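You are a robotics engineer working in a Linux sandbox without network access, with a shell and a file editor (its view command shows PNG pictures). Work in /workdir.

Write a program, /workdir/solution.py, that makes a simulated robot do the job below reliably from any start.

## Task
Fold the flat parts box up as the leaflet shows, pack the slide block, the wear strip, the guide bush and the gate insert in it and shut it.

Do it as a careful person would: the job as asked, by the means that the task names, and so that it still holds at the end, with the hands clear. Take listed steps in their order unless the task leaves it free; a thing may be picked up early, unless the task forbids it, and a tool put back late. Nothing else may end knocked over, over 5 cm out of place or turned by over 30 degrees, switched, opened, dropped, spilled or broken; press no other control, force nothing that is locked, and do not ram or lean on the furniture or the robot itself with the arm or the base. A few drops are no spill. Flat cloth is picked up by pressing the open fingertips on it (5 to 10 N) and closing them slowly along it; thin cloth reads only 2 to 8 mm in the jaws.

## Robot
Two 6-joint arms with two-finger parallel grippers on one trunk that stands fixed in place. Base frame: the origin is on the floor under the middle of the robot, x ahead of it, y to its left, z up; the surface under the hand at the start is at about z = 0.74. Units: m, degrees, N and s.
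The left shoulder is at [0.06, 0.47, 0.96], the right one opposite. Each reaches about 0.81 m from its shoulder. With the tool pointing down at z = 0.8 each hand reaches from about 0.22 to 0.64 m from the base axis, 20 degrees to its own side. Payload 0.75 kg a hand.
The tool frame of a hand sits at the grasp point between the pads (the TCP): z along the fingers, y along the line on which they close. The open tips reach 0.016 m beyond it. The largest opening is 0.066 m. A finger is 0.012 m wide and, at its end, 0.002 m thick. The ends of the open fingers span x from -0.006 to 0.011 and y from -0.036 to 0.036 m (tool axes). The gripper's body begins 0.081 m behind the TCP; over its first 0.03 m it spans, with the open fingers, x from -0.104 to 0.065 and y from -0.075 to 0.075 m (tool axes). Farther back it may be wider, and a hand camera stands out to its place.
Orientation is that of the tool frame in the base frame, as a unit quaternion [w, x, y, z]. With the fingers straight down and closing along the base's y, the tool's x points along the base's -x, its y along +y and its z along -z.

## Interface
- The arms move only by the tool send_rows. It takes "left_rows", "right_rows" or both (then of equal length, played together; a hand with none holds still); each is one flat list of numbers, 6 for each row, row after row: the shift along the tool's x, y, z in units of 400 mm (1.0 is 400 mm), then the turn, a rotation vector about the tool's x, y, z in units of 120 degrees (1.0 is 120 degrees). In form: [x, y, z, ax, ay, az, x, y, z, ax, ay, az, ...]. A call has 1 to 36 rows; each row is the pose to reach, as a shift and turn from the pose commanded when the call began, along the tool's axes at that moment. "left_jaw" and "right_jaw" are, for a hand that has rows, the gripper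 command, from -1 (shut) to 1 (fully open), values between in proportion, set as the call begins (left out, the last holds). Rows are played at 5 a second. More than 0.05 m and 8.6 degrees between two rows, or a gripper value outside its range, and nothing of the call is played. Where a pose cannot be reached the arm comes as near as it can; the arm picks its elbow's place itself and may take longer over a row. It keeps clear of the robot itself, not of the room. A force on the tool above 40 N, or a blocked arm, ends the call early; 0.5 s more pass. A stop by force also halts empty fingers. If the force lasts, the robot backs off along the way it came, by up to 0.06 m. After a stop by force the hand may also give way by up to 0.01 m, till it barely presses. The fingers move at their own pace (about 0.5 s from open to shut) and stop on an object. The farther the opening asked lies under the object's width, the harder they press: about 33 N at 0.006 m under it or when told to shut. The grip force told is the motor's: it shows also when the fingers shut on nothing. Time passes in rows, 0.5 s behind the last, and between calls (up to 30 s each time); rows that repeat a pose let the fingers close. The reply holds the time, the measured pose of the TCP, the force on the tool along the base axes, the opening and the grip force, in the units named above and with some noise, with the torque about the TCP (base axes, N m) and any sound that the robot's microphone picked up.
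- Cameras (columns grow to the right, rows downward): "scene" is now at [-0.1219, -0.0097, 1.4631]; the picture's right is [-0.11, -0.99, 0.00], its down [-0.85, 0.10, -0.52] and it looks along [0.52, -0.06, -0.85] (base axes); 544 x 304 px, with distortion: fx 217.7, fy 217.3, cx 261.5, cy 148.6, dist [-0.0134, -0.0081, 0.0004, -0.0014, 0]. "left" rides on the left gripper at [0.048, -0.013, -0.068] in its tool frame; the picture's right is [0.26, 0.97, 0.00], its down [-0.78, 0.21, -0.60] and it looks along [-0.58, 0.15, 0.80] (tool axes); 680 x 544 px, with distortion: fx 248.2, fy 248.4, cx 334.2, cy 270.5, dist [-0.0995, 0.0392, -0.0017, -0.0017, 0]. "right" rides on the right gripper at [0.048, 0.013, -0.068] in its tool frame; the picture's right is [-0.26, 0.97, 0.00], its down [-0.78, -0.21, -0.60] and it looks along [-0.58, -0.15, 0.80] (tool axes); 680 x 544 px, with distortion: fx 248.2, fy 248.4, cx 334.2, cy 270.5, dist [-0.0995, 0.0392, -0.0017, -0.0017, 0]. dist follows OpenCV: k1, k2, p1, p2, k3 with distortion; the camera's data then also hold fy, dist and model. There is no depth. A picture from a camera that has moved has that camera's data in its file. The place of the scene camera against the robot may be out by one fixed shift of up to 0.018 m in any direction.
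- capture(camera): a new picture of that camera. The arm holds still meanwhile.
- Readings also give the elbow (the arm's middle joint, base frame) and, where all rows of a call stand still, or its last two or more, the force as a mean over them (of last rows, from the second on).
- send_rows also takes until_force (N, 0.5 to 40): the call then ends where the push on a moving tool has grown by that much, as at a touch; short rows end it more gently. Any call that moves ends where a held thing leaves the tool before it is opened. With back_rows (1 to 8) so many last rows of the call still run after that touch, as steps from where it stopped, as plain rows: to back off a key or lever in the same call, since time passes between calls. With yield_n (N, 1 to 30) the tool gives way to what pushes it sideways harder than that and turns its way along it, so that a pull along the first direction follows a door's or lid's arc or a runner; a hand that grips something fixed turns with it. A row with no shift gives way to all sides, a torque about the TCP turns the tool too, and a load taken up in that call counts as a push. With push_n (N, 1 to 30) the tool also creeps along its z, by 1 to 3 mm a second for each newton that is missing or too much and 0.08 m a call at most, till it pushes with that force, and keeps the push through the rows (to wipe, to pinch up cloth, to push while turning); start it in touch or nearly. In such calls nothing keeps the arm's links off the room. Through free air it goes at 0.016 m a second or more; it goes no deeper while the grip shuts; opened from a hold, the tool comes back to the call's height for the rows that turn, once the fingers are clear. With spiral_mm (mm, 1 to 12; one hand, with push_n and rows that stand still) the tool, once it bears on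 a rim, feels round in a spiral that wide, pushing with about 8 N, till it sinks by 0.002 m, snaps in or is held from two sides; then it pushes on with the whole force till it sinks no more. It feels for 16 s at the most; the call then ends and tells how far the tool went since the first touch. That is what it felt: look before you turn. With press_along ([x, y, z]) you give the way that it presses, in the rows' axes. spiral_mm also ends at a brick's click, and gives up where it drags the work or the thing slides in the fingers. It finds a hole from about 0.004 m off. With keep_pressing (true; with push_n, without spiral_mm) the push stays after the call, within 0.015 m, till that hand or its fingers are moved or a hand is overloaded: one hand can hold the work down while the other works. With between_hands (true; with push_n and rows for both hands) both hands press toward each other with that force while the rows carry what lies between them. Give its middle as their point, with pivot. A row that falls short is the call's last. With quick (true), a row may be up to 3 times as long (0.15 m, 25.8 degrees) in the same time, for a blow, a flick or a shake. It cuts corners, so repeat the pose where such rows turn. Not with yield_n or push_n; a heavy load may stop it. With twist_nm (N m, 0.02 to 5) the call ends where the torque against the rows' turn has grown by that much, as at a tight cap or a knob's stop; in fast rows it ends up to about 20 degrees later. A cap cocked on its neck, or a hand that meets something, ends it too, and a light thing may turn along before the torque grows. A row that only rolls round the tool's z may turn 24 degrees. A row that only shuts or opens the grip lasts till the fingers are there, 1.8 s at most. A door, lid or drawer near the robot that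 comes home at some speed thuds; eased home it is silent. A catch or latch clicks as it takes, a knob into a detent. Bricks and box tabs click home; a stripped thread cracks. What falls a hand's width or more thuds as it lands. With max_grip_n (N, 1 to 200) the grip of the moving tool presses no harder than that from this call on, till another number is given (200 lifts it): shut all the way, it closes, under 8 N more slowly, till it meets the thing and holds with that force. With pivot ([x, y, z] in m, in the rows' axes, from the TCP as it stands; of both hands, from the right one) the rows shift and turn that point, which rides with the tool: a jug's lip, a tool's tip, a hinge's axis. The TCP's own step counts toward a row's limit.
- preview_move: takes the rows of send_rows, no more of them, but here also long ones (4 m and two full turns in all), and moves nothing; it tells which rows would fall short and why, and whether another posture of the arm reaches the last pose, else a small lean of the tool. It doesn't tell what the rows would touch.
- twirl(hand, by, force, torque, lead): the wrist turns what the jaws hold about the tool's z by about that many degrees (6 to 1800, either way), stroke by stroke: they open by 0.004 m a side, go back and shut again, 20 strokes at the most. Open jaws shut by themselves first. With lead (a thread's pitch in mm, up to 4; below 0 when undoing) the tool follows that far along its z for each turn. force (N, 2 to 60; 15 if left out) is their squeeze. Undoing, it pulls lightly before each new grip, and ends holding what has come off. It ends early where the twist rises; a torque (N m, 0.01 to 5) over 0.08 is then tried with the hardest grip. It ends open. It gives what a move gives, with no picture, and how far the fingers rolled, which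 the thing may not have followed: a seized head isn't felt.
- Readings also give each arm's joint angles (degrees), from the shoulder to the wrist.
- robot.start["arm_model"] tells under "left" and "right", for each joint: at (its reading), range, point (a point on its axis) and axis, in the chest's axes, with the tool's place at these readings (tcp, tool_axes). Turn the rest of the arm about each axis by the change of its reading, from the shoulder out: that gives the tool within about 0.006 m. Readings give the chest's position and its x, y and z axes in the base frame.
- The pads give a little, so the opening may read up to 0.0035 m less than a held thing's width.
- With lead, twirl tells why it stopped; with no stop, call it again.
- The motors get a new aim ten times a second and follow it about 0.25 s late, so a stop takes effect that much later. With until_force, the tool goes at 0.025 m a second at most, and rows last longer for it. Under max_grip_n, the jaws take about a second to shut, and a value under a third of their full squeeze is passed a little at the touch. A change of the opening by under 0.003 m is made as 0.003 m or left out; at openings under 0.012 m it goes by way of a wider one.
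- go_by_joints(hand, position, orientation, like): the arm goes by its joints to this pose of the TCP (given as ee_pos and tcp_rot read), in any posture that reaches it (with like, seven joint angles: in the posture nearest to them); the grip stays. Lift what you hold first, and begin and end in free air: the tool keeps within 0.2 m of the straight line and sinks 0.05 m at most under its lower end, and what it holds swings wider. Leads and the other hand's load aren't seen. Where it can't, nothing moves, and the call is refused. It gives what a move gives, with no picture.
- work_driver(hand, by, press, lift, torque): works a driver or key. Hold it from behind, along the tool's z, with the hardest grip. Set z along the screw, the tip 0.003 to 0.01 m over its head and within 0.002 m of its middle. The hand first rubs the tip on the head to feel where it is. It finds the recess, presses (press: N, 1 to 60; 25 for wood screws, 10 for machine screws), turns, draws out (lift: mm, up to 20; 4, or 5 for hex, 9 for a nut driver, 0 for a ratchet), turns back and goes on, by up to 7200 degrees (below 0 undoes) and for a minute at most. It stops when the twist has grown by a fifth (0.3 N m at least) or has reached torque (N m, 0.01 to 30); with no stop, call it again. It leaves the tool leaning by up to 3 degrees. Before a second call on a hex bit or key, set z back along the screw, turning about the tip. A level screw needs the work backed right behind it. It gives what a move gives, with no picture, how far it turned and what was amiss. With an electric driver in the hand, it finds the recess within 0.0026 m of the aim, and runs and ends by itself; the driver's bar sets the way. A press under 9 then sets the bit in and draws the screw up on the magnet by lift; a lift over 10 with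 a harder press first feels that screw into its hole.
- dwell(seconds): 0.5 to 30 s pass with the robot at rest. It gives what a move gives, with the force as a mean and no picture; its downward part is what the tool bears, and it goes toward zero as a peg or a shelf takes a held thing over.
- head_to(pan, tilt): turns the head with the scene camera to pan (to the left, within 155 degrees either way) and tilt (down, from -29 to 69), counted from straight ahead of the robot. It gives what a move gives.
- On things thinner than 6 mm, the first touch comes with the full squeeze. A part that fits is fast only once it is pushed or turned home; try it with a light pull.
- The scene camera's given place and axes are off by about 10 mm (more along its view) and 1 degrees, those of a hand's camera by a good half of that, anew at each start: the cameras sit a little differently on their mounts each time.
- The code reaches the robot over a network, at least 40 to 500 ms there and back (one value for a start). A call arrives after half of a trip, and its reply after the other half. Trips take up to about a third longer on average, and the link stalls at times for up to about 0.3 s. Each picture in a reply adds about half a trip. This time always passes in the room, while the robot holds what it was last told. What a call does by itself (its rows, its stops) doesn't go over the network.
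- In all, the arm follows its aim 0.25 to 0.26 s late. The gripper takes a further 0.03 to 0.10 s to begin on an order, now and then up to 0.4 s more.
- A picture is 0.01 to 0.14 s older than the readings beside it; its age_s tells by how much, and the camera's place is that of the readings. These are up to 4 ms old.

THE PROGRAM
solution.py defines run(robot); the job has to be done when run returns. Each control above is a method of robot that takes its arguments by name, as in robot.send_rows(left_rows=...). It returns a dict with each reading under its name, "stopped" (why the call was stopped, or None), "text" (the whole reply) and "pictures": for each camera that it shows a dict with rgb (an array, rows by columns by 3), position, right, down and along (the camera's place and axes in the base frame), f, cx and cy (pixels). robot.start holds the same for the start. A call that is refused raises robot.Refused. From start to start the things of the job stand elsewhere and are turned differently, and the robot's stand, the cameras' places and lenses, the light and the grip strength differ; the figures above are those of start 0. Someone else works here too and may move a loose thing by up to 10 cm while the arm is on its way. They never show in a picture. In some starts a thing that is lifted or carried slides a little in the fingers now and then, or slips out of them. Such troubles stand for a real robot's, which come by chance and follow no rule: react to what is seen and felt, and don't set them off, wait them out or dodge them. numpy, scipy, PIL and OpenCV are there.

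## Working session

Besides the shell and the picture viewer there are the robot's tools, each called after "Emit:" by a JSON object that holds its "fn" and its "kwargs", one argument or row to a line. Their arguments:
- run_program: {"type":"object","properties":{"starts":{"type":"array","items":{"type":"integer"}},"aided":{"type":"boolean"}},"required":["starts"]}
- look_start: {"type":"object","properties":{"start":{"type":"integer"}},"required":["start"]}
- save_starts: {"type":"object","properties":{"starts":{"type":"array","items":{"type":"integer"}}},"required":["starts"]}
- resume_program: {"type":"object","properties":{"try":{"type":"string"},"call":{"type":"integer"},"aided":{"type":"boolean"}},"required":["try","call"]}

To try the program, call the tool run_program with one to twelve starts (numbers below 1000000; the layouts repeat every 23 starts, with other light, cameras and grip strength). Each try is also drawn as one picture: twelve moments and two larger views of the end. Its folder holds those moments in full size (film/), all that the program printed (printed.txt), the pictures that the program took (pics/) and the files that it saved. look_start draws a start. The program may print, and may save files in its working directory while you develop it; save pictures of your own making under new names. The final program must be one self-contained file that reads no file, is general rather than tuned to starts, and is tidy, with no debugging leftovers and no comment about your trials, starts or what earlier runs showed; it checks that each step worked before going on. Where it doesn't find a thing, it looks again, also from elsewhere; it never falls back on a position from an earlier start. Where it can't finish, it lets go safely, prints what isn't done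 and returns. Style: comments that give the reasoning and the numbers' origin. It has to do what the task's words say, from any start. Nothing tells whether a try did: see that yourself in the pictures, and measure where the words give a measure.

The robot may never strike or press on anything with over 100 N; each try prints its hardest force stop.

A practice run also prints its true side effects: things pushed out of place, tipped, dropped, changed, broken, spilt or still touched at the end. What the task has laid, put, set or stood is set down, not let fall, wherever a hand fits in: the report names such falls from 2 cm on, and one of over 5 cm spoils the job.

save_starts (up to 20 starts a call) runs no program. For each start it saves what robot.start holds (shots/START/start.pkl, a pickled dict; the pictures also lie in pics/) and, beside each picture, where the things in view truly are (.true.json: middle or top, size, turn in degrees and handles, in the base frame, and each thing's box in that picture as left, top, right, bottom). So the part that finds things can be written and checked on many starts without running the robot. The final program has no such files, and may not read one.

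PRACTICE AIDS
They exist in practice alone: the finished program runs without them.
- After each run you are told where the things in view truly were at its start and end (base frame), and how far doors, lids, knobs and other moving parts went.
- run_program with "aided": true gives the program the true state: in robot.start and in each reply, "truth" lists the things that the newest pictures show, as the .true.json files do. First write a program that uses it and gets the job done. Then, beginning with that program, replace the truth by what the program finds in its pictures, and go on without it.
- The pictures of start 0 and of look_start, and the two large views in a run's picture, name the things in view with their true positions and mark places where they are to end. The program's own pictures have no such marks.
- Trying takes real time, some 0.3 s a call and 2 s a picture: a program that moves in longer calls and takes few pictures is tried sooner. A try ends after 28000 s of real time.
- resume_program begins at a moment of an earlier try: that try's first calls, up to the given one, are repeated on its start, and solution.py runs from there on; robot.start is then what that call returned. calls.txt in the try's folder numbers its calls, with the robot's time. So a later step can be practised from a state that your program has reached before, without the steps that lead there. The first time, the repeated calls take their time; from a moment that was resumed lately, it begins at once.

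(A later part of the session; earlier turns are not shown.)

```bash
cd /workdir && python3 dev/show.py 79:57,61,54,56 8 8 | cut -c1-170
```

```text
== 079_start54
STEP 8 roll the front wall and lock its tabs call 369 t=564 real 901
 pump front
 seen 391 fit 0.94 doubt 0 err -0 -2 -1 FW+3 | [467 -355 y-125] FW=22
 tight stand 0.62
 slide to [380 -185 y-78] RS
 route room -7 of -7
 seen 394 fit 0.94 err -0 -2 -1 FW+3 | [467 -355 y-125]
 route room -6 of -6
 grip 1.8 [0.8 0. 1.4] seen 409 fit 0.96 err 1 -1 -0 FW+4 | [381.8 -187.8 y-79.0]
 tight stand 0.62
 roll
 seen 412 fit 0.96 err 1 -1 -0 FW+3 | [381 -187 y-79]
 grip 1.8 [0.7 0.1 0.2] seen 422 fit 0.98 err 1 -1 -0 FW+4 | [381.8 -187.8 y-78.0]
 [388 -181 741 y-76 t0] RS=83 FW=39 LBE=90 B[-109 31] A[-43 35] w66 [-0. -3 0]
 [394 -180 741 y-74 t0] RS=79 LS=92 FW=76 RFE=86 LFE=89 B[-74 51] A[-18 86] w66 [-2 -7 0]
 [394 -180 741 y-74 t0] FW=37 RFE=79 B[-120 19] A[-54 19] w65 [-2 -7 0]
 seen 436 fit 0.92 doubt 0 err 0 -2 -1 LFE-6 LBE-5 | [391 -185 y-74]
 [394 -180 741 y-74 t0] FW=45 B[-109 33] A[-44. 36] w65 [-2 -8 0]
 [397 -181 742 y-72 t0] RS=77 FW=82 LBE=93 RFE=87 B[-74 51] A[-18 85] w66 [-2 -8 0]
 seen 449 fit 0.76 doubt 1 err -3 -1 -1 LBE-6 | [394 -186 y-72]
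 [398 -181 742 y-72 t0] B[-74 51] A[-28 81] w55 [-2 -8 0]
 [398 -181 741 y-72 t0] B[-75 51] A[-38 75] w44 [-2 -8 0]
 [398 -181 741 y-72 t0] FW=84 B[-74 53] A[-45 71] w33 [-2 -8 0]
 [398 -181 741 y-72 t0] RS=85 WT=8 IW=110 RFE=89 B[-75 48] A[-42 49] w33 [-2 -8 0]
 [398 -181 741 y-72 t0] RS=89 FW=90 WT=13 IW=136 B[-69 34] A[-48 35] w20 [-2 -8 0]
 [397 -181 741 y-72 t0] WT=30 IW=132 B[-68 28] A[-52 28] w16 [-2 -8 0]
 [397 -181 741 y-72 t0] WT=51 IW=125 B[-68. 24] A[-58 24] w9 [-2 -8 1. ]
 SABOTAGE [397 -181 742 y-73 t0] LS=88 WT=64 IW=111 LBE=86
 seen 485 fit 0.86 doubt 0 err 1 1 -1 RFE+5 LFE+4 | [376 -191 y-75] RS=83 LS=83 FW=52 WT=33 IW=76 RFE=82 LFE=83
 tight stand 0.69
 roll
 seen 488 fit 0.90 err 1 -0 -1 RFE+4 | [376 -191 y-75]
 grip 1.8 [0.3 0.7 -1.3] seen 498 fit 0.95 err -0 -1 -0 RFE+4 | [374.8 -191.8 y-75.0]
 [376 -185 741 y-75 t0] LS=80 B[-102 35. ] A[-37 45] w65 [2. -0 -2]
 [375 -184 742 y-75 t0] LS=92 FW=87 IW=72 RFE=89 LFE=90 B[-76 46] A[-19 81] w66 [1 -1 -1]
 seen 512 fit 0.77 doubt 2 err -1 -0 -1 | [372 -189 y-75]
 [375 -184 741 y-75 t0] B[-74. 47] A[-27 76] w54 [1 -2. -1]
 [375 -184 741 y-75 t0] B[-74 46] A[-36 70] w44 [1 -2 -1]
 [375 -184 741 y-75 t0] FW=84 B[-75 45] A[-46 63] w34 [1 -2 -1]
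 [375 -184 741 y-75 t0] FW=86 WT=37 IW=88 B[-74 42] A[-39 42] w34 [1 -2 -1]
 [375 -184 741 y-75 t0] RS=86 FW=89 WT=44 IW=108 B[-71 32] A[-49 32] w21 [1 -1 -1]
 STOP stopped in row 4 (right hand): the held thing left the tool; 
 [375 -184 742 y-75 t0] RS=88 WT=54 IW=120 B[-71 18] A[-59 18] w11 [1 -1 -1]
 [375 -184 742 y-75 t0] FW=91 WT=58 B[-70 18] A[-62 18] w8 [1 -1 -1]
 pressed [377 -182 744 y-76 t1] WT=60 8 [1 -3 21] [0 -2 -0]
 eased [377 -181 744 y-76 t2] 8 [0 -2. 22] [0 -2 -0]
 slid [376 -181 742 y-76 t1] IW=118 B[-69 17] A[-60 17] w8 [1 -5 20] [-7 -1 20]
 opened [377 -181 746 y-75 t3] LS=88 WT=69 IW=107 B[-69 22] A[-57 22] w11 [0 2. 29]
 eased [377 -181 747 y-75 t3] 11 [0 0 28] [0 -5 -0]
 slid [376 -180 742 y-76 t0] B[-70 14] A[-59 14] w11 [2 -5 23] [-5 -1 10]
 opened [376 -181 744 y-76 t2] B[-69 25] A[-58 25] w11 [0 -0 28]
 pressed [380 -180 746 y-75 t3] WT=62 IW=117 8 [-2 3. 22] [3 -4 0]
 eased [380 -180 746 y-75 t3] 8 [-2 2 23] [4 -5 0]
 slid [379 -180 743 y-76 t1] B[-66 14] A[-57 14] w9 [-1 0 22] [-0 0 7]
 opened [380 -179 743 y-75 t1] WT=56 IW=120 RBE=82 B[-66 26] A[-55 26] w10 [-2 2 23]
 eased [380 -179 743 y-75 t1] WT=58 8 [-2 2 24. ] [7 -6 4]
 slid [380 -179 743 y-75 t1] WT=61 B[-65 16] A[-56 17] w8 [-2. 0 21] [-4 -1 18. ]
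 opened [380 -179 742 y-75 t1] WT=53 IW=118 B[-65 29] A[-53 29] w12 [-2. 0 22]
 pressed [382 -178 746 y-76 t2] WT=60 IW=120 8 [2 -8 19. ] [3 -5 4]
 eased [382 -178 746 y-76 t2] 8 [0 -5 20] [4. -5 4]
 STOP 1, the hardest at 40 N / stopped in row 5 (right hand): the force on the tool passed its limit at 40 N ; 
 pressed [384 -175 746 y-75 t3] 8 [2 -8 20. ] [3. -4 4]
 eased [384 -174 747 y-76 t3] 8 [3 -10. 21. ] [3 -5 4]
 slid [381 -180 741 y-79 t0] B[-67 14] A[-57 14] w10 [-2 0 3] [2 2 8]
 opened [383 -183 753 y-83 t4] B[-68 28] A[-56 28] w11 [-1 0 2]
 eased [383 -183 754 y-83 t5] 10 [-1 1 3] [11 -27 45]
 slid [380 -183 741 y-79 t0] B[-69 12] A[-59 12] w9 [-0 1 2] [-1 -1 8]
 opened [383 -184 754 y-78 t7] WT=58 B[-65 29] A[-54 29] w10 [-1 2 2]
 pressed [383 -189 762 y-77 t4] WT=60 8 [-0 0 1] [2. -21 32]
 eased [383 -189 762 y-76 t4] 8 [-1 2 2] [2 -21 33]
 slid [378 -192 742 y-74 t0] B[-69 15. ] A[-61 15] w8 [-1 3 2] [-5 -6. 20]
 opened [378 -190 754 y-75 t3] B[-69 28] A[-59 28] w10 [-0 3 2]
 eased [379 -189 757 y-75 t2] 8 [-1 2 2] [2 -22 34]
 slid [378 -193 742 y-74 t0] B[-69 11] A[-61 12. ] w8 [-1. 2 2. ] [-4. -3 12]
 opened [380 -188 756 y-75 t3] WT=56 IW=118 B[-67 28] A[-54 28] w12 [-0 1 2]
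 pressed [383 -199 762 y-74 t8] WT=60 8 [0 -2 3] [21. -20. 40]
 eased [383 -199 762 y-74 t8] 8 [0 -2 2] [21 -20 41]
 slid [380 -203 742 y-73 t0] B[-70 11] A[-61 11] w9 [1 -1. 1] [-3 -0 9]
 opened [381 -199 756 y-74 t4] WT=56 B[-68 29] A[-56 29] w12 [0 -1 2]
 eased [383 -200 760 y-75 t1] WT=60 8 [0 -0 2] [21 -21 43. ]
 slid [381 -203 742 y-73 t1] B[-70. 10] A[-61 11. ] w8 [-0 0 1] [-1 -1 4]
 opened [383 -199 757 y-74 t4] B[-67 30] A[-54 30] w12 [-0 1 2]
 SOUND 649 heard: thud
 seen 656 fit 0.89 doubt 0 err 1 0 -1 RFE+5 LFE+4 | [341 -214 y-75] RS=83 LS=83 FW=52 WT=36 IW=76 RFE=82 LFE=83
 tight stand 0.64
 slide to [380 -170 y-83] RS
 route room -1 of -1
 seen 659 fit 0.93 err 1 -1 -1 RFE+4 LFE+3 | [341 -214 y-75]
 route room -2 of -2
 grip 1.8 [1. -1.4 1.8] seen 671 fit 0.90 err 1 -1 -0 RFE+4 LFE+3 | [378.8 -172.8 y-82.0]
 tight stand 0.94
 roll
 seen 674 fit 0.90 err 0 -1 -1 RFE+4 LFE+3 | [378 -172 y-82]
 grip 1.8 [1. -1.3 -2.3] seen 683 fit 0.90 err -1 -2 -1 IW+3 RFE+4 LFE+3 | [377.8 -173.8 y-81.0]
 [380 -168 741 y-81 t0] LBE=88 B[-100 36] A[-35 47] w65 [2 -1 -2]
 [382 -166 741 y-79 t0] LS=92 FW=85 IW=70 RFE=89 LFE=90 B[-73 47] A[-17. 82] w66 [2 -5 -2]
 seen 693 fit 0.77 doubt 2 err -2 -0 -1 IW+8 LBE-4 | [379 -171 y-79]
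 [383 -167 741 y-79 t0] FW=82 LBE=90 B[-74 47] A[-28 76] w54 [2 -6 -2]
 [383 -167 741 y-79 t0] B[-74 48] A[-37 72. ] w44 [2 -6 -2]
 [384 -167 741 y-78 t0] B[-75 47] A[-46 65] w34 [2 -6 -2]
 [384 -167 741 y-78 t0] RS=87 FW=84 WT=41 IW=86 B[-72 43. ] A[-38 43] w34 [2 -6 -2]
 [384 -167 741 y-78 t0] FW=89 WT=47 IW=108 B[-69. 33] A[-48. 33] w21 [2 -6 -2]
 [384 -167 741 y-78 t0] WT=54 IW=121 B[-68 19] A[-55 19] w12 [2 -6 -2]
 [383 -167 741 y-78 t0] FW=91 WT=58 B[-67 18] A[-59 18] w8 [2 -6 -2]
 pressed [383 -166 743 y-79 t1] WT=61 IW=118 LBE=86 8 [-0 -0 22. ] [1 -2 -0]
 eased [383 -166 743 y-79 t1] 8 [-0 -0 23] [1 -2 -0]
 slid [383 -165 742 y-79 t1] WT=64 IW=116 B[-67 17] A[-59 17] w8 [-0 -2 22] [-8 -4 26]
 opened [383 -165 742 y-79 t0] WT=70 IW=108 B[-68 26] A[-56 26] w12 [0 -2 24. ]
 eased [383 -164 742 y-78 t0] 9 [-0 -1 25] [0 -3 0]
 slid [383 -164 742 y-78 t0] B[-67 12] A[-57 12] w10 [0 -1 25] [-2. 2. 10]
 opened [382 -165 744 y-79 t1] LS=88 B[-69 22] A[-59. 22] w10 [-0 0 29]
 pressed [383 -164 742 y-79 t0] WT=65 IW=115 8 [3 -6 20] [1 -2 0]
 eased [383 -164 742 y-79 t0] 8 [1 -5 21] [1 -2 0]
 SOUND 738 heard: click, click
 STOP heard: click, click / 2, the hardest at 40 N / stopped in row 4 (right hand): the force on the tool passed its limit at 40 N ; 
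 seen 750 fit 0.94 doubt 0 err 1 -0 -1 | [380 -169 y-78] RS=89 WT=81 IW=98
== 079_start56
STEP 8 roll the front wall and lock its tabs call 417 t=607 real 982
 pump front
 seen 441 fit 0.94 doubt 0 err -0 0 0 | [433 -304 y-141] FW=18
 slide to [365 -170 y-83] RS
 seen 444 fit 0.96 err 0 0 0 | [433 -304 y-141]
 grip 2.0 [-1.3 -1. -1.6] seen 460 fit 0.99 err 2 1 1 FW+3 | [365.9 -174.0 y-84.0]
 roll
 grip 1.8 [0.9 0.7 -0. ] seen 475 fit 0.97 err 0 -0 1 | [365.9 -174.0 y-83.0]
 [371 -171 744 y-80 t2] LS=83 FW=36 LBE=88 B[-109 33] A[-43 37] w66 [-0 -2 -0]
 [373 -170 741 y-80 t0] LS=92 FW=79 RFE=87 LFE=89 B[-71 57. ] A[-15 92] w66 [-1 -6. 0]
 [373 -170 741 y-79 t0] FW=38 RFE=84 B[-119. 21] A[-53. 21.] w66 [-1. -6 0]
 seen 491 fit 0.92 doubt 0 err -0 -1 -0 LFE-4 LBE-5 | [374 -172 y-79]
 [373 -170 741 y-79 t0] FW=48 B[-109. 34.] A[-43 37] w66 [-1. -6 0]
 [374 -171 742 y-79 t0] FW=85 RFE=89 B[-74. 51] A[-17 86] w66 [-1 -6 0]
 seen 503 fit 0.87 doubt 1 err -1 1 0 LBE-5 | [376 -173 y-79]
 [375 -171 742 y-78 t1] FW=87 B[-73 51] A[-26 81] w55 [-1 -6 0]
 [375 -171 741 y-78 t0] LBE=90 B[-73 52] A[-36 76] w44 [-1 -6 0]
 [376 -171 741 y-78 t0] B[-74 51] A[-45 69] w33 [-1 -6 0]
 [376 -171 741 y-78 t0] RS=86 FW=85 WT=7 IW=114 B[-77 46] A[-44 47] w33 [-1 -6 0]
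 [376 -171 741 y-78 t0] RS=88 FW=90 WT=12 IW=135 B[-71 33] A[-50. 34] w21 [-1 -6 0]
 [375 -171 741 y-78 t0] WT=31 IW=131 B[-70 25] A[-53 25] w17 [-1 -6 0]
 [375 -171 741 y-78 t0] WT=51 IW=126 B[-70 21] A[-60 21] w9 [-1 -7. 0]
 SABOTAGE [375 -171 742 y-79 t0] LS=88 WT=63 IW=110 LBE=83
 seen 543 fit 0.90 doubt 0 err 0 -1 0 RFE+3 | [361 -177 y-81] RS=84 LS=82 FW=52 WT=33 IW=76 RFE=84 LFE=85
 roll
 seen 546 fit 0.91 err -0 -1 0 WT+3 | [361 -177 y-81]
 grip 1.8 [-0.7 0.6 -1.8] seen 555 fit 0.96 err -1 -0 0 RFE+3 | [361.9 -176.0 y-80.0]
 [360 -174 741 y-80 t0] LS=80 LBE=86 B[-99 35] A[-34 46] w66 [1 -1 -2]
 [361 -173 742 y-79 t0] LS=92 FW=88 RFE=89 LFE=90 B[-71 49. ] A[-15 83] w66 [1 -2 -0]
 seen 566 fit 0.88 doubt 2 err -1 -0 0 IW-3 | [362 -175 y-79]
 [363 -174 741 y-78 t0] B[-70 50] A[-24 80] w54 [1 -2 -0]
 [364 -174 741 y-77 t0] LBE=88 B[-70 50] A[-34 74] w43 [1 -3 -0]
 [364 -174 741 y-77 t0] B[-69 50] A[-41 68] w33 [1 -3 -0]
 [364 -174 741 y-77 t0] FW=90 RFE=92 B[-66 52] A[-31 53] w34 [1 -3 -0]
 STOP 3, the hardest at 54 N / stopped in row 4 (right hand): the force on the tool passed its limit at 54 N ; 
 MISHAP stopped in row 4 (right hand): the force on the tool passed its limit at 54 N ; 
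 seen 588 fit 0.87 doubt 0 err -0 -1 -0 RFE+3 | [382 -171 y-76] LS=82 FW=52 WT=35 LBE=83 RFE=84 LFE=85
 slide to [365 -170 y-83] RS
 seen 591 fit 0.90 err -0 -1 -0 | [382 -171 y-76]
 grip 2.0 [0.5 0.1 1.5] seen 604 fit 0.91 err -1 -1 1 | [365.9 -169.0 y-84.0]
 roll
 grip 1.8 [-0.6 -2.3 0.4] seen 619 fit 0.94 err -1 0 0 | [365.9 -169.0 y-83.0]
 [364 -166 741 y-83 t0] LBE=86 B[-101. 35.] A[-35 45] w66 [0 -3 0]
 [366 -167 742 y-82 t0] LS=92 FW=84 RFE=89 LFE=90 B[-73 46] A[-17 81] w66 [0 -5 0]
 seen 629 fit 0.86 doubt 2 err -0 0 1 | [367 -169 y-82]
 [367 -167 741 y-81 t0] FW=86 B[-74 47] A[-28 77. ] w55 [0 -5 0]
 [367 -167 741 y-81 t0] FW=83 B[-76 46] A[-38 70] w44 [0 -5 0]
 [367 -167 741 y-81 t0] B[-74 45] A[-45 64] w34 [0 -5 0]
 [368 -167 741 y-81 t0] RS=86 FW=85 WT=38 IW=89 B[-75 42. ] A[-40 42] w34 [0 -5 0]
 [368 -167 741 y-81 t0] FW=90 WT=44 IW=107 RFE=91 B[-70 32] A[-49 32] w21 [0 -5 0]
 STOP 3, the hardest at 54 N / stopped in row 4 (right hand): the held thing left the tool; 
 [368 -167 742 y-80 t0] RS=88 WT=55 IW=121 LBE=88 B[-70 18] A[-59 18] w11 [1 -6 0]
 [368 -167 742 y-80 t1] WT=58 B[-69 20] A[-61 20] w8 [0 -6 0]
 pressed [370 -166 746 y-82 t2] WT=60 IW=119 LBE=83 8 [-0 0 24] [2 -3 -2]
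 eased [370 -166 746 y-82 t2] 8 [-0. -0. 24] [2 -3 -2]
 SOUND 658 heard: click, click
 slid [371 -164 742 y-81 t0] WT=80 IW=100 B[-67 12] A[-57 12] w9 [1 -4. 22] [-1 1 5. ]
 opened [373 -162 742 y-79 t0] B[-64 31] A[-51 31] w12 [1 -3 23]
 seen 674 fit 0.97 doubt 0 err 1 0 -0 | [374 -164 y-79]
== 079_start57
STEP 8 roll the front wall and lock its tabs call 366 t=553 real 899
 slide to [370 -255 y-150] R
 seen 369 fit 0.95 err -0 1 -0 | [392 -261 y-140]
 grip 1.8 [0.4 -0.1 0.6] seen 382 fit 0.98 err -0 1 0 | [372.0 -256.2 y-150.0]
 pump front
 STOP 2, the hardest at 43 N / stopped in row 1 (right hand): the force on the tool passed its limit at 43 N ; 
 MISHAP stopped in row 1 (right hand): the force on the tool passed its limit at 43 N ; 
 seen 404 fit 0.95 doubt 1 err -2 0 -0 | [399 -290 y-147] RS=82 LS=85 FW=23
 slide to [365 -170 y-83] RS
 seen 407 fit 0.94 err -1 0 -0 | [399 -290 y-147]
 grip 1.9 [-0.3 1.1 0.1] seen 422 fit 0.96 err 1 1 -1 | [363.0 -172.2 y-83.0]
 roll
 grip 1.8 [0.2 -0.6 -4.3] seen 437 fit 0.97 err -0 0 -0 | [363.0 -172.2 y-83.0]
 [353 -173 742 y-82 t0] LS=83 FW=41 LBE=87 B[-110 33] A[-44 37] w66 [0 -0 -3]
 [358 -174 742 y-80 t0] LS=92 FW=79 LBE=90 RFE=87 LFE=89 B[-73 52] A[-17 87] w66 [-1 -3 -4]
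 [358 -174 741 y-80 t0] FW=38 RFE=84 B[-117 21] A[-52 21] w65 [-1 -3 -4. ]
 seen 450 fit 0.64 doubt 0 err -6 -2 0 FW+6 LFE-4 LBE-4 | [371 -173 y-80]
 [358 -174 741 y-80 t0] B[-110 32] A[-44 36] w65 [-1 -3 -4. ]
 [359 -175 741 y-80 t0] FW=78 RFE=87 B[-73 53] A[-17 88] w66 [-1 -2 -3]
 seen 460 fit 0.87 doubt 0 err -1 0 0 | [372 -174 y-80]
 [361 -176 741 y-79 t0] FW=84 B[-74 56] A[-28 87] w55 [-1 -2 -3]
 [361 -176 741 y-78 t0] FW=86 RFE=89 B[-69 59] A[-33 83] w43 [-1 -2 -3]
 [361 -176 741 y-78 t0] WT=4 IW=80 B[-67 60] A[-40. 78] w33 [-1 -2 -3]
 [361 -176 741 y-78 t0] FW=78 WT=7 IW=97 RFE=87 B[-74 60] A[-39 61] w34 [-1 -2 -3]
 STOP 3, the hardest at 43 N / stopped in row 3 (right hand): the force on the tool passed its limit at 40 N ; 
 MISHAP stopped in row 3 (right hand): the force on the tool passed its limit at 40 N ; 
 seen 482 fit 0.96 doubt 0 err 0 1 -1 WT+10 IW-8 WRONG | [401 -168 y-76] LS=86 FW=47 WT=3 IW=74 LBE=85 RFE=84 LFE=85
 slide to [365 -170 y-83] RS
 seen 485 fit 0.97 err 0 -0 -0 WT+9 IW-9 | [401 -168 y-76]
 grip 1.8 [-0.6 -0.7 0.8] seen 497 fit 0.96 err -0 -0 -0 WT+9 IW-10 WRONG | [366.0 -171.2 y-83.0]
 roll
 seen 500 fit 0.96 err -0 -0 -0 WT+9 IW-9 | [366 -171 y-83]
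 grip 1.8 [-1.7 -1.8 -0.1] seen 512 fit 0.94 err -0 0 -0 WT+9 IW-8 | [367.0 -171.2 y-83.0]
 [354 -172 741 y-83 t0] LS=82 LBE=87 B[-109 34] A[-43 39] w66 [-0 -1 0]
 [357 -171 742 y-81 t1] LS=92 FW=85 RFE=88 LFE=89 B[-72 52] A[-16 86] w66 [-0 -6. 0]
 seen 522 fit 0.81 doubt 2 err -1 -0 -0 WT+9 IW-8 | [370 -170 y-81]
 [358 -171 741 y-81 t0] LBE=89 B[-74 52] A[-28 82. ] w55 [0. -6 0]
 [358 -172 741 y-80 t0] B[-74. 53] A[-36 77] w44 [-0 -6 0]
 [358 -172 741 y-80 t0] B[-74 51] A[-45 70] w34 [-0 -6 0]
 [359 -172 741 y-80 t0] RS=88 FW=81 WT=7 IW=116 B[-79 46] A[-45. 47] w34 [0 -6 0]
 [358 -171 741 y-80 t0] RS=90 FW=90 WT=11 IW=139 RFE=90 B[-70 33] A[-50 33] w20 [0 -6 0]
 [358 -171 741 y-80 t0] WT=34 IW=131 B[-69 23] A[-54 24. ] w15 [0 -6 0]
 [358 -171 741 y-80 t0] WT=50 IW=125 B[-69 21. ] A[-59 21] w10 [0 -6 0]
 pressed [358 -170 742 y-80 t1] WT=60 IW=119 LBE=85 8 [2. -8 23. ] [1 -3 -0]
 eased [358 -170 742 y-80 t1] 8 [2 -8 23] [1 -3 -0]
 slid [358 -169 742 y-80 t0] WT=65 IW=115 B[-69 19] A[-61. 19] w8 [2 -9 21] [-7 -4. 29]
 opened [359 -167 742 y-79 t0] RS=88 WT=70 IW=108 B[-68 28. ] A[-56 28] w11 [2 -6 24]
 eased [359 -167 742 y-79 t0] 10 [1 -6 25] [1 -4 -0]
 slid [359 -168 742 y-80 t0] B[-68 11] A[-58 11] w10 [2. -6 25. ] [1 2 10]
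 opened [359 -167 742 y-79 t0] B[-68 28] A[-56 28] w12 [2 -5 25]
 pressed [358 -168 742 y-81 t1] LS=88 WT=63 IW=117 8 [2. -7 21] [1 -3 -0]
 eased [357 -168 742 y-81 t1] 8 [2 -7 22] [1 -3 -0]
 SOUND 568 heard: click, click
 slid [357 -168 742 y-81 t0] WT=84 IW=96 RBE=82 B[-71 9] A[-61 9] w9 [5. -11. 23] [-1 0 6]
 opened [359 -165 742 y-79 t0] B[-68 27] A[-56 28. ] w12 [3 -10. 23]
 seen 584 fit 0.97 doubt 0 err 1 1 -0 | [372 -164 y-79]
== 079_start61
STEP 8 roll the front wall and lock its tabs call 414 t=632 real 1073
 slide to [325 -165 y-155] R
 seen 417 fit 0.96 err 0 -0 0 | [353 -161 y-150]
 grip 2.1 [-1.1 -0.2 0.5] seen 431 fit 0.98 err 1 -0 -0 | [326.5 -164.2 y-155.0]
 pump front
 seen 452 fit 0.93 doubt 0 err -0 -0 -0 FW+3 WT-4 | [363 -206 y-151] FW=18
 slide to [365 -170 y-83] RS
 route room -14 of -14
 seen 455 fit 0.94 err 1 -0 -0 WT-4 | [363 -206 y-151]
 route room -14 of -14
 grip 1.8 [0.6 -1.2 -1.2] seen 468 fit 0.99 err 1 0 0 WT-4 | [366.5 -167.2 y-84.0]
 roll
 seen 471 fit 0.98 err 1 -0 0 WT-4 | [366 -167 y-84]
 grip 1.8 [-0.9 -0.3 0.7] seen 482 fit 0.99 err 0 -2 -0 WT-4 | [368.5 -165.2 y-83.0]
 [381 -170 743 y-80 t1] FW=34 LBE=89 B[-108 31] A[-42 34] w66 [-1 -4 1]
 [384 -169 741 y-79 t0] LS=92 FW=76 WT=5 LBE=91 RFE=87 LFE=89 B[-70 56. ] A[-15 91] w66 [-3 -7 2]
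 [384 -169 741 y-79 t0] FW=36 RFE=82 B[-117 21] A[-52. 20] w65 [-3 -7 2]
 seen 496 fit 0.53 doubt 1 err -12 -7 0 FW+22 WT-4 LFE-6 LBE-6 WRONG | [379 -164 y-79]
 [384 -169 741 y-79 t0] B[-108 32] A[-43 35] w65 [-3 -7 2]
 [385 -170 741 y-79 t0] RS=80 FW=75 RFE=86 B[-72 53. ] A[-16 88. ] w66 [-3 -7 2]
 seen 509 fit 0.70 doubt 1 err -1 1 0 FW+3 WT-4 RS+4 LBE-4 | [380 -165 y-79]
 [386 -170 741 y-78 t0] FW=72 B[-73 53] A[-27 82] w55 [-3 -7 2]
 [386 -170 741 y-78 t0] IW=77 B[-73 50] A[-36 74] w44 [-3 -7 2]
 [386 -170 741 y-78 t0] B[-73 51] A[-44 69] w34 [-3 -8. 2]
 [387 -170 741 y-77 t0] RS=91 FW=68 WT=9 IW=112 LBE=93 RFE=96 B[-76 51] A[-41 52] w34 [-3 -8 2]
 STOP 1, the hardest at 44 N / stopped in row 4 (right hand): the force on the tool passed its limit at 44 N ; 
 MISHAP stopped in row 4 (right hand): the force on the tool passed its limit at 44 N ; 
 seen 531 fit 0.97 doubt 0 err 1 -0 -0 | [389 -163 y-77] RS=84 LS=83 FW=40 WT=4 IW=72 LBE=84 RFE=82 LFE=84
 slide to [365 -170 y-83] RS
 route room -7 of -7
 seen 534 fit 0.97 err 2 -1 -0 | [389 -163 y-77]
 route room -8 of -8
 grip 1.8 [-0.6 -1.8 0.9] seen 546 fit 0.96 err 1 -1 -0 | [363.5 -168.2 y-83.0]
 roll
 grip 1.8 [1.5 -0.7 0.4] seen 559 fit 0.98 err 0 -3 0 | [363.5 -168.2 y-83.0]
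 [368 -173 741 y-83 t0] FW=47 LBE=88 B[-108. 34] A[-42 39. ] w66 [2 -0 0]
 [370 -172 742 y-81 t1] RS=81 LS=92 FW=83 RFE=88 LFE=89 B[-74. 51] A[-17 86] w66 [2. -3 1]
 seen 572 fit 0.84 doubt 1 err -1 -2 -0 | [365 -167 y-81]
 [371 -173 741 y-81 t0] LBE=90 B[-75 52] A[-28 81] w55 [2 -4 1]
 [372 -173 741 y-81 t0] B[-74 53] A[-37 77] w44 [2 -4 1]
 [372 -173 741 y-80 t0] B[-74 51] A[-45 69] w34 [2 -4 1]
 [372 -173 741 y-80 t0] RS=88 FW=78 WT=8 IW=113 B[-79 48] A[-44 48] w34 [2 -4 1]
 [372 -173 741 y-80 t0] RS=90 FW=89 IW=135 RFE=90 B[-69. 35] A[-45 36] w23 [2 -4 1]
 [372 -173 741 y-80 t0] FW=91 WT=33 IW=132 B[-67 25] A[-52 25] w15 [2 -4 1]
 [372 -173 741 y-80 t0] WT=50 IW=125 B[-67 22] A[-57 22] w10 [2 -4 1]
 pressed [372 -171 742 y-80 t1] WT=60 IW=120 LBE=85 8 [7 -15 20] [3. -2 0]
 eased [372 -171 742 y-80 t1] WT=68 IW=112 9 [6 -15 19] [3 -3 1]
 slid [371 -171 742 y-81 t0] WT=70 IW=110 B[-69. 9] A[-59 10. ] w9 [5 -12 20] [-0 1 6]
 opened [373 -169 742 y-79 t0] RS=88 IW=106 B[-66 28] A[-54. 28] w12 [5. -11 20]
 eased [373 -168 742 y-79 t0] 10 [4 -10 21. ] [3. -4 1]
 slid [372 -168 742 y-79 t0] B[-65 13] A[-54 13] w11 [4. -9 20] [3 3 11]
 opened [372 -169 745 y-80 t3] LS=88 B[-67 22] A[-55 22] w11 [2 -0 26]
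 pressed [374 -170 748 y-81 t4] WT=64 IW=116 8 [0 -0 25] [1 -0 -0]
 eased [374 -170 748 y-81 t4] 8 [-0 -0 25] [1 -0 -0]
 SOUND 620 heard: click, click
 slid [372 -170 742 y-82 t0] WT=80 IW=100 B[-68 9] A[-58 9] w9 [4 -8 21] [-0 0 6]
 opened [373 -169 742 y-81 t0] B[-66 27] A[-53 27] w12 [5 -9 22]
 seen 636 fit 0.97 doubt 0 err 1 -1 -0 | [369 -162 y-80]
```

```bash
cd /workdir && cat src/g_follow.py src/c_view.py; cat dev/vload.py; cat dev/ev.py
```

```text
def refine(views, box, free, reaches=(8, 5, 3, 2), panels=PANELS, unsure=()):
    """Fit the box's place and the named creases to the white borders in the views."""
    spread = np.r_[10 * MM, 10 * MM, 4 * DEG, [(8 if n in unsure else 2) * DEG for n in free],
                   np.tile([0.7 * MM] * 3 + [0.25 * DEG] * 3, len(views))]
    x = np.zeros(len(spread))

    def unpack(x):
        folds = {name: box.folds[name] + change for name, change in zip(free, x[3:])}
        return box.changed(folds, x[:3]), [c @ nudge(n) for c, n in zip(cameras, x[3 + len(free):].reshape(-1, 6))]

    def misfits(x):
        moved, nudged = unpack(x)
        poses = moved.panel_poses()
        return np.concatenate([o.misfit(poses, c) for o, c in zip(outlines, nudged)])

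    cameras = [view.camera for view in views]
    for reach in reaches:
        moved, nudged = unpack(x)
        outlines = [Outline(view, moved, camera, panels) for view, camera in zip(views, nudged)]
        for outline in outlines:
            outline.snap(reach)
        for _ in range(2):
            # Neighbouring border points share their errors, so each counts as a 2 px measurement.
            weights = 0.5 / np.hypot(1, misfits(x) * 3 / reach)
            x, covariance = least_squares(lambda x: np.r_[misfits(x) * weights, x / spread], x, 1)
    moved, _ = unpack(x)
    good = np.concatenate([o.found for o in outlines]) & (np.abs(misfits(x)) < 1.2)
    # A newest picture that disagrees with older ones means that the box has been moved in between.
    newest = good[len(good) - len(outlines[-1].found):]
    moved.fit = min(good.mean(), newest.mean() + 0.15 if len(newest) > 40 else 1) if len(good) > 40 else 0.0
    moved.support = good.sum() - 1.5 * (~good).sum()
    moved.doubt = max([np.sqrt(covariance[3 + k, 3 + k]) for k, name in enumerate(free) if name in unsure], default=0)
    moved.outlines = outlines  #DBG
    return moved


def border_score(view, outline, pixels, width):
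    """Sum of the steps in brightness across supposed borders."""
    level = view.log_pale[width]
    step = view.sample(level, pixels - width * outline.normals) - view.sample(level, pixels + width * outline.normals)
    return np.sum(np.clip(step, -0.4, 0.4) * view.shows(pixels))


def follow(views, box, outcome, slack):
    """Find the box again near where it was. An outcome gives, for the creases that have changed, degrees or a range of them."""
    unsure = {name: angles for name, angles in outcome.items() if isinstance(angles, tuple)}
    box = box.changed({name: angle * DEG for name, angle in outcome.items() if name not in unsure})
    known = [n for n in PANELS if not any(n in family(name) for name in unsure)]
    outlines = [Outline(view, box, panels=known) for view in views]

    def place_score(shift):
        move = box.changed(shift=shift).frame @ inverse(box.frame)
        return sum(border_score(v, o, v.project(carry(move, o.points)), 4) for v, o in zip(views, outlines))

    shifts = np.arange(-slack, slack + MM, 4 * MM)
    turns = np.arange(-slack, slack + MM, 5 * MM) * 6
    box = box.changed(shift=max(((dx, dy, da) for dx in shifts for dy in shifts for da in turns), key=place_score))
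    box = refine(views, box, [], (8, 5, 3), panels=known)

    def likeliest(start, name, count):
        """The angles at which the panel's borders show best. Borders that should show and do not count against."""
        trials = [start.changed({name: angle * DEG}) for angle in range(unsure[name][0], unsure[name][1] + 1, 2)]
        outlines = [[Outline(view, trial, panels=family(name)) for view in views] for trial in trials]
        score = np.array([sum(border_score(o.view, o, o.pixels, 2) - 0.05 * len(o.pixels) for o in each) for each in outlines])
        peaks = [k for k in np.argsort(-score) if score[k] >= score[max(k - 2, 0):k + 3].max()]
        return [trials[k] for k in peaks[:count]]

    trials = [box]
    for name in unsure:
        trials = [trial for start in trials for trial in likeliest(start, name, 4 if len(trials) == 1 else 1)]
    free = [n for n in CREASES if n in unsure or abs(box.folds[n]) > 3 * DEG]
    return max((refine(views, trial, free, (4, 3, 2), unsure=unsure) for trial in trials), key=lambda fitted: fitted.support)

# ---------------------------------------------------------------- pictures
class View:
    """One picture with its lens and its camera's pose (x right, y down, z along)."""

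    def __init__(self, picture):
        self.rgb = np.asarray(picture["rgb"])
        self.focal = np.array([picture["f"], picture.get("fy", picture["f"])])
        self.centre = np.array([picture["cx"], picture["cy"]])
        self.dist = np.array(picture.get("dist", np.zeros(5)), float)
        R = np.column_stack([picture["right"], picture["down"], picture["along"]])
        self.camera = pose(Rotation.from_matrix(R).as_matrix(), picture["position"])
        smooth = cv2.GaussianBlur(self.rgb.astype(np.float32), (0, 0), 0.7)
        # The robot is black: wide dark patches hide the scene and their borders are no card edges.
        brightness = smooth.max(2)
        dark = (brightness < 0.36 * np.percentile(brightness, 92)).astype(np.uint8)
        dark = cv2.morphologyEx(dark, cv2.MORPH_OPEN, np.ones((9, 9), np.uint8))
        self.hidden = cv2.dilate(dark, np.ones((7, 7), np.uint8)) > 0
        # White card in the shade is darker than the wood, but it is bluer under any light. So its outline is
        # sought in the blue that exceeds the wood's share; the card's brown cut edge has none of that either.
        red, blue = smooth[..., 0], smooth[..., 2]
        self.pale = np.maximum(blue - np.percentile((blue / (red + 1))[~self.hidden], 8) * red, -4)
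        self.log_pale = {width: cv2.GaussianBlur(np.log(self.pale + 10) / 2, (0, 0), width / 2) for width in (2, 4)}

    def distort(self, xy):
        k1, k2, p1, p2, k3 = self.dist
        x, y = xy[..., 0], xy[..., 1]
        r2 = x * x + y * y
        gain = 1 + r2 * (k1 + r2 * (k2 + r2 * k3))
        return np.stack([x * gain + 2 * p1 * x * y + p2 * (r2 + 2 * x * x),
                         y * gain + 2 * p2 * x * y + p1 * (r2 + 2 * y * y)], -1)

    def project(self, points, camera=None):
        """Pixels of base-frame points; points behind the camera land far outside the picture."""
        camera = self.camera if camera is None else camera
        c = (np.asarray(points, float) - camera[:3, 3]) @ camera[:3, :3]
        xy = np.clip(c[..., :2] / np.maximum(c[..., 2:], 1e-4), -4, 4)
        return np.where(c[..., 2:] > 1e-4, self.distort(xy) * self.focal + self.centre, -1e4)

    def rays(self, pixels, camera=None):
        camera = self.camera if camera is None else camera
        aim = (np.asarray(pixels, float) - self.centre) / self.focal
        xy = aim.copy()
        for _ in range(25):
            xy += 0.6 * (aim - self.distort(xy))
        d = np.concatenate([xy, np.ones_like(xy[..., :1])], -1)
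        return d / np.linalg.norm(d, axis=-1, keepdims=True) @ camera[:3, :3].T

    def shows(self, pixels, border=3):
        """Which pixels lie in the picture and are not covered by the robot."""
        h, w = self.hidden.shape
        u, v = pixels[..., 0], pixels[..., 1]
        inside = (u >= border) & (v >= border) & (u < w - 1 - border) & (v < h - 1 - border)
        return inside & ~self.hidden[np.clip(v + 0.5, 0, h - 1).astype(int), np.clip(u + 0.5, 0, w - 1).astype(int)]

    def sample(self, image, pixels):
        return map_coordinates(image, [pixels[..., 1], pixels[..., 0]], order=1, mode="nearest")


class Outline:
    """The borders of the white face that a view should show for a supposed box."""

    def __init__(self, view, box, camera=None, panels=PANELS):
        self.view = view
        camera = view.camera if camera is None else camera
        poses = box.panel_poses()
        self.panel = np.concatenate([[list(PANELS).index(name)] * len(RIMS[name][0]) for name in panels])
        self.local = np.vstack([RIMS[name][0] for name in panels])
        self.points = points = np.vstack([carry(poses[name], RIMS[name][0]) for name in panels])
        along = np.vstack([RIMS[name][1] @ poses[name][:3, :3].T for name in panels])
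        self.pixels = view.project(points, camera)
        tangent = view.project(points + along * 0.2 * MM, camera) - self.pixels
        self.normals = tangent[:, ::-1] * [1, -1] / (np.linalg.norm(tangent, axis=1)[:, None] + 1e-9)
        self.range = np.linalg.norm(points - camera[:3, 3], axis=1)
        self.keep(view.shows(self.pixels))
        beside = np.vstack([self.pixels - 0.4 * self.normals, self.pixels + 0.4 * self.normals])
        kind, depth = cast_rays(poses, camera[:3, 3], view.rays(beside, camera))
        kind, depth = kind.reshape(2, -1), depth.reshape(2, -1)
        self.normals[kind[1] == WHITE] *= -1
        self.keep((kind.max(0) == WHITE) & (kind.min(0) <= CUT) & (depth.min(0) > self.range - 3 * MM))

    def keep(self, chosen):
        for field in ("panel", "local", "points", "pixels", "normals", "range"):
            setattr(self, field, getattr(self, field)[chosen])

    def predicted(self, poses, camera):
        T = np.array([poses[name] for name in PANELS])[self.panel]
        return self.view.project(np.einsum("nij,nj->ni", T[:, :3, :3], self.local) + T[:, :3, 3], camera)

    def snap(self, reach):
        """Move each point along its normal to the best bright-to-dark step within reach pixels."""
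        steps = np.arange(-reach - 1.5, reach + 1.6, 0.5)
        lines = self.pixels[:, None] + steps[:, None] * self.normals[:, None]
        aside = (self.normals[:, ::-1] * [1, -1])[:, None]
        level = sum(self.view.sample(self.view.pale, lines + k * aside) for k in (-1, 0, 1)) / 3
        drop = level[:, :-4] - level[:, 4:]
        contrast = drop / (level[:, :-4] + 10)
        merit = drop * np.exp(-0.5 * (steps[2:-2] / (reach + 1)) ** 2) * self.view.shows(lines[:, 2:-2], 1)
        peak = (drop[:, 1:-1] >= drop[:, :-2]) & (drop[:, 1:-1] >= drop[:, 2:])
        best = np.where(peak, merit[:, 1:-1], -1).argmax(1) + 1
        rows = np.arange(len(best))
        a, b, c = (drop[rows, best + k] for k in (-1, 0, 1))
        self.offset = steps[best + 2] + 0.25 * np.clip((a - c) / np.minimum(a - 2 * b + c, -1e-6), -1, 1)
        self.found = (contrast[rows, best] > 0.09) & (merit[rows, best] > 0) & peak[rows, best - 1]
        self.targets = self.pixels + self.offset[:, None] * self.normals

    def misfit(self, poses, camera):
        return np.sum((self.predicted(poses, camera) - self.targets) * self.normals, 1) * self.found

exec(open('/workdir/dev/load.py').read())
import os
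def log(*a): pass
_d=open('/workdir/dev/dbg.py').read().replace("LOG=open('log.txt','w')","LOG=open('/dev/null','w')"); exec(_d)
def vload(f):
    d=pickle.load(open(f,'rb')); c=d['camera']
    rgb=d['rgb'] if 'rgb' in d else cv2.imdecode(d['png'],1)
    v=View(dict(rgb=rgb,f=d['focal'][0],fy=d['focal'][1],cx=d['centre'][0],cy=d['centre'][1],dist=d['dist'],right=c[:3,0],down=c[:3,1],along=c[:3,2],position=c[:3,3]))
    b=d['box'] and Box(**d['box']); return v,b,true_box(d,b),d
def rview(run,m):
    c=m['camera']; rgb=cv2.imread(f"{run}/v{m['n']:04d}.jpg")[...,::-1].copy()
    v=View(dict(rgb=rgb,f=m['focal'][0],fy=m['focal'][1],cx=m['centre'][0],cy=m['centre'][1],dist=m['dist'],right=c[:3,0],down=c[:3,1],along=c[:3,2],position=c[:3,3])); v.n=m['n']; return v
def meta(run): return pickle.load(open(run+'/meta.pkl','rb'))
def overlay(v,box,k=1):
    im=cv2.resize(v.rgb,None,fx=k,fy=k,interpolation=cv2.INTER_CUBIC); o=Outline(v,box); o.snap(2)
    for p,f,d in zip(o.pixels,o.found,o.offset): cv2.circle(im,tuple(int(a) for a in (p+.5)*k),1,(0,255,0) if f and abs(d)<1.2 else (255,0,0),-1)
    return im
def save(f,im): cv2.imwrite(f,im[...,::-1])
def fitcases(pattern):
    import glob
    for run in sorted(glob.glob('/workdir/runs/'+pattern)):
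        M=meta(run); V={m['n']:m for m in M['views']}
        for f in M['fits']:
            if f['true'] and f['views']: yield run,f,(lambda run=run,f=f,V=V:[rview(run,V[n]) for n in f['views']]),Box(**f['prior']),Box(**f['got']),Box(**f['true']).changed(shift=M['off'])
# ev.py PATTERN STRIDE [patchfile] : re-run the recorded fits
exec(open('/workdir/dev/vload.py').read())
import sys
from multiprocessing import Pool
if len(sys.argv)>3: exec(open(sys.argv[3]).read())
ROLL=[{"front": (10, 70), "top": top} for top in (5, 20, 35)]+[{"front": 90, "top": 80, "inner": 99, "left side": 89, "right side": 89, "left front ear": 90, "right front ear": 90}]
SHUT=[dict(back=88, lid=93, flap=86), dict(back=87, lid=86, flap=86), dict(back=86, lid=79, flap=90),dict(back=(14, 70), lid=(-10, 60), flap=58)]
def errs(b,t): return np.array([(b.x-t.x)/MM,(b.y-t.y)/MM,wrap(b.yaw-t.yaw)/DEG]),{n:(b.folds[n]-t.folds[n])/DEG for n in CREASES}
def err(b,t):
    e,de=errs(b,t); return '%.0f %.0f %.0f '%tuple(e)+' '.join('%s%+d'%(ABB[n],d) for n,d in de.items() if abs(d)>5.5)
C=[c for c in fitcases(sys.argv[1]) if np.hypot(c[3].x-c[5].x,c[3].y-c[5].y)<.03 and len(c[1]['unsure'])<5
   and all(abs(c[3].folds[n]-c[5].folds[n])<12*DEG for n in CREASES if n not in c[1]['unsure'] and not {'front','back'}&set(c[1]['unsure']))]
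k=int(sys.argv[2]); C=[c for i,c in enumerate(C) if (i%k==0 or c[1]['fit']<.72 if k else c[1]['unsure'].get('front')==(10,94) or c[1]['unsure'].get('back')==(14,92))]
def one(i):
    run,f,vs,prior,got,true=C[i]; u=dict(f['unsure']); g=f.get('outcomes') or [u]
    if u.get('front')==(10,94): g=ROLL
    if u.get('back')==(14,92): g=SHUT
    t0=time.time(); vs=vs(); b=max((follow(vs,prior,x,24*MM) for x in g),key=lambda b:b.support)
    e,de=errs(b,true); d=b.doubt/DEG; ang=max([abs(de[n]) for n in u]+[0])
    ok=np.hypot(*e[:2])<5 and abs(e[2])<2.5 and ang<5.5 and b.fit>.66 and d<3
    return (time.time()-t0,b.fit,np.hypot(*e[:2]),ang,ok,'%s %s %s old %.2f %s | new %.2f d%.1f %s'%(run[-8:],f['views'],list(u)[:1],f['fit'],err(got,true),b.fit,d,err(b,true)),bool(u),f['fit'],np.hypot(*errs(got,true)[0][:2]))
R=Pool(2).map(one,range(len(C)),1); A=np.array([r[:5] for r in R],float); U=np.array([r[6] for r in R])
np.set_printoptions(precision=2)
print(len(R),'bad',int((A[:,4]==0).sum()),'mean t %.1f'%A[:,0].mean(),'fit pct',np.percentile(A[:,1],[1,5,25,50]),'pos',np.percentile(A[:,2],[50,90]),'old pos',np.percentile([r[8] for r in R],[50,90]),'ang',np.percentile(A[U,3],[50,90]))
for r in [r for r in R if not r[4] or not k][:40]: print(r[5])
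```

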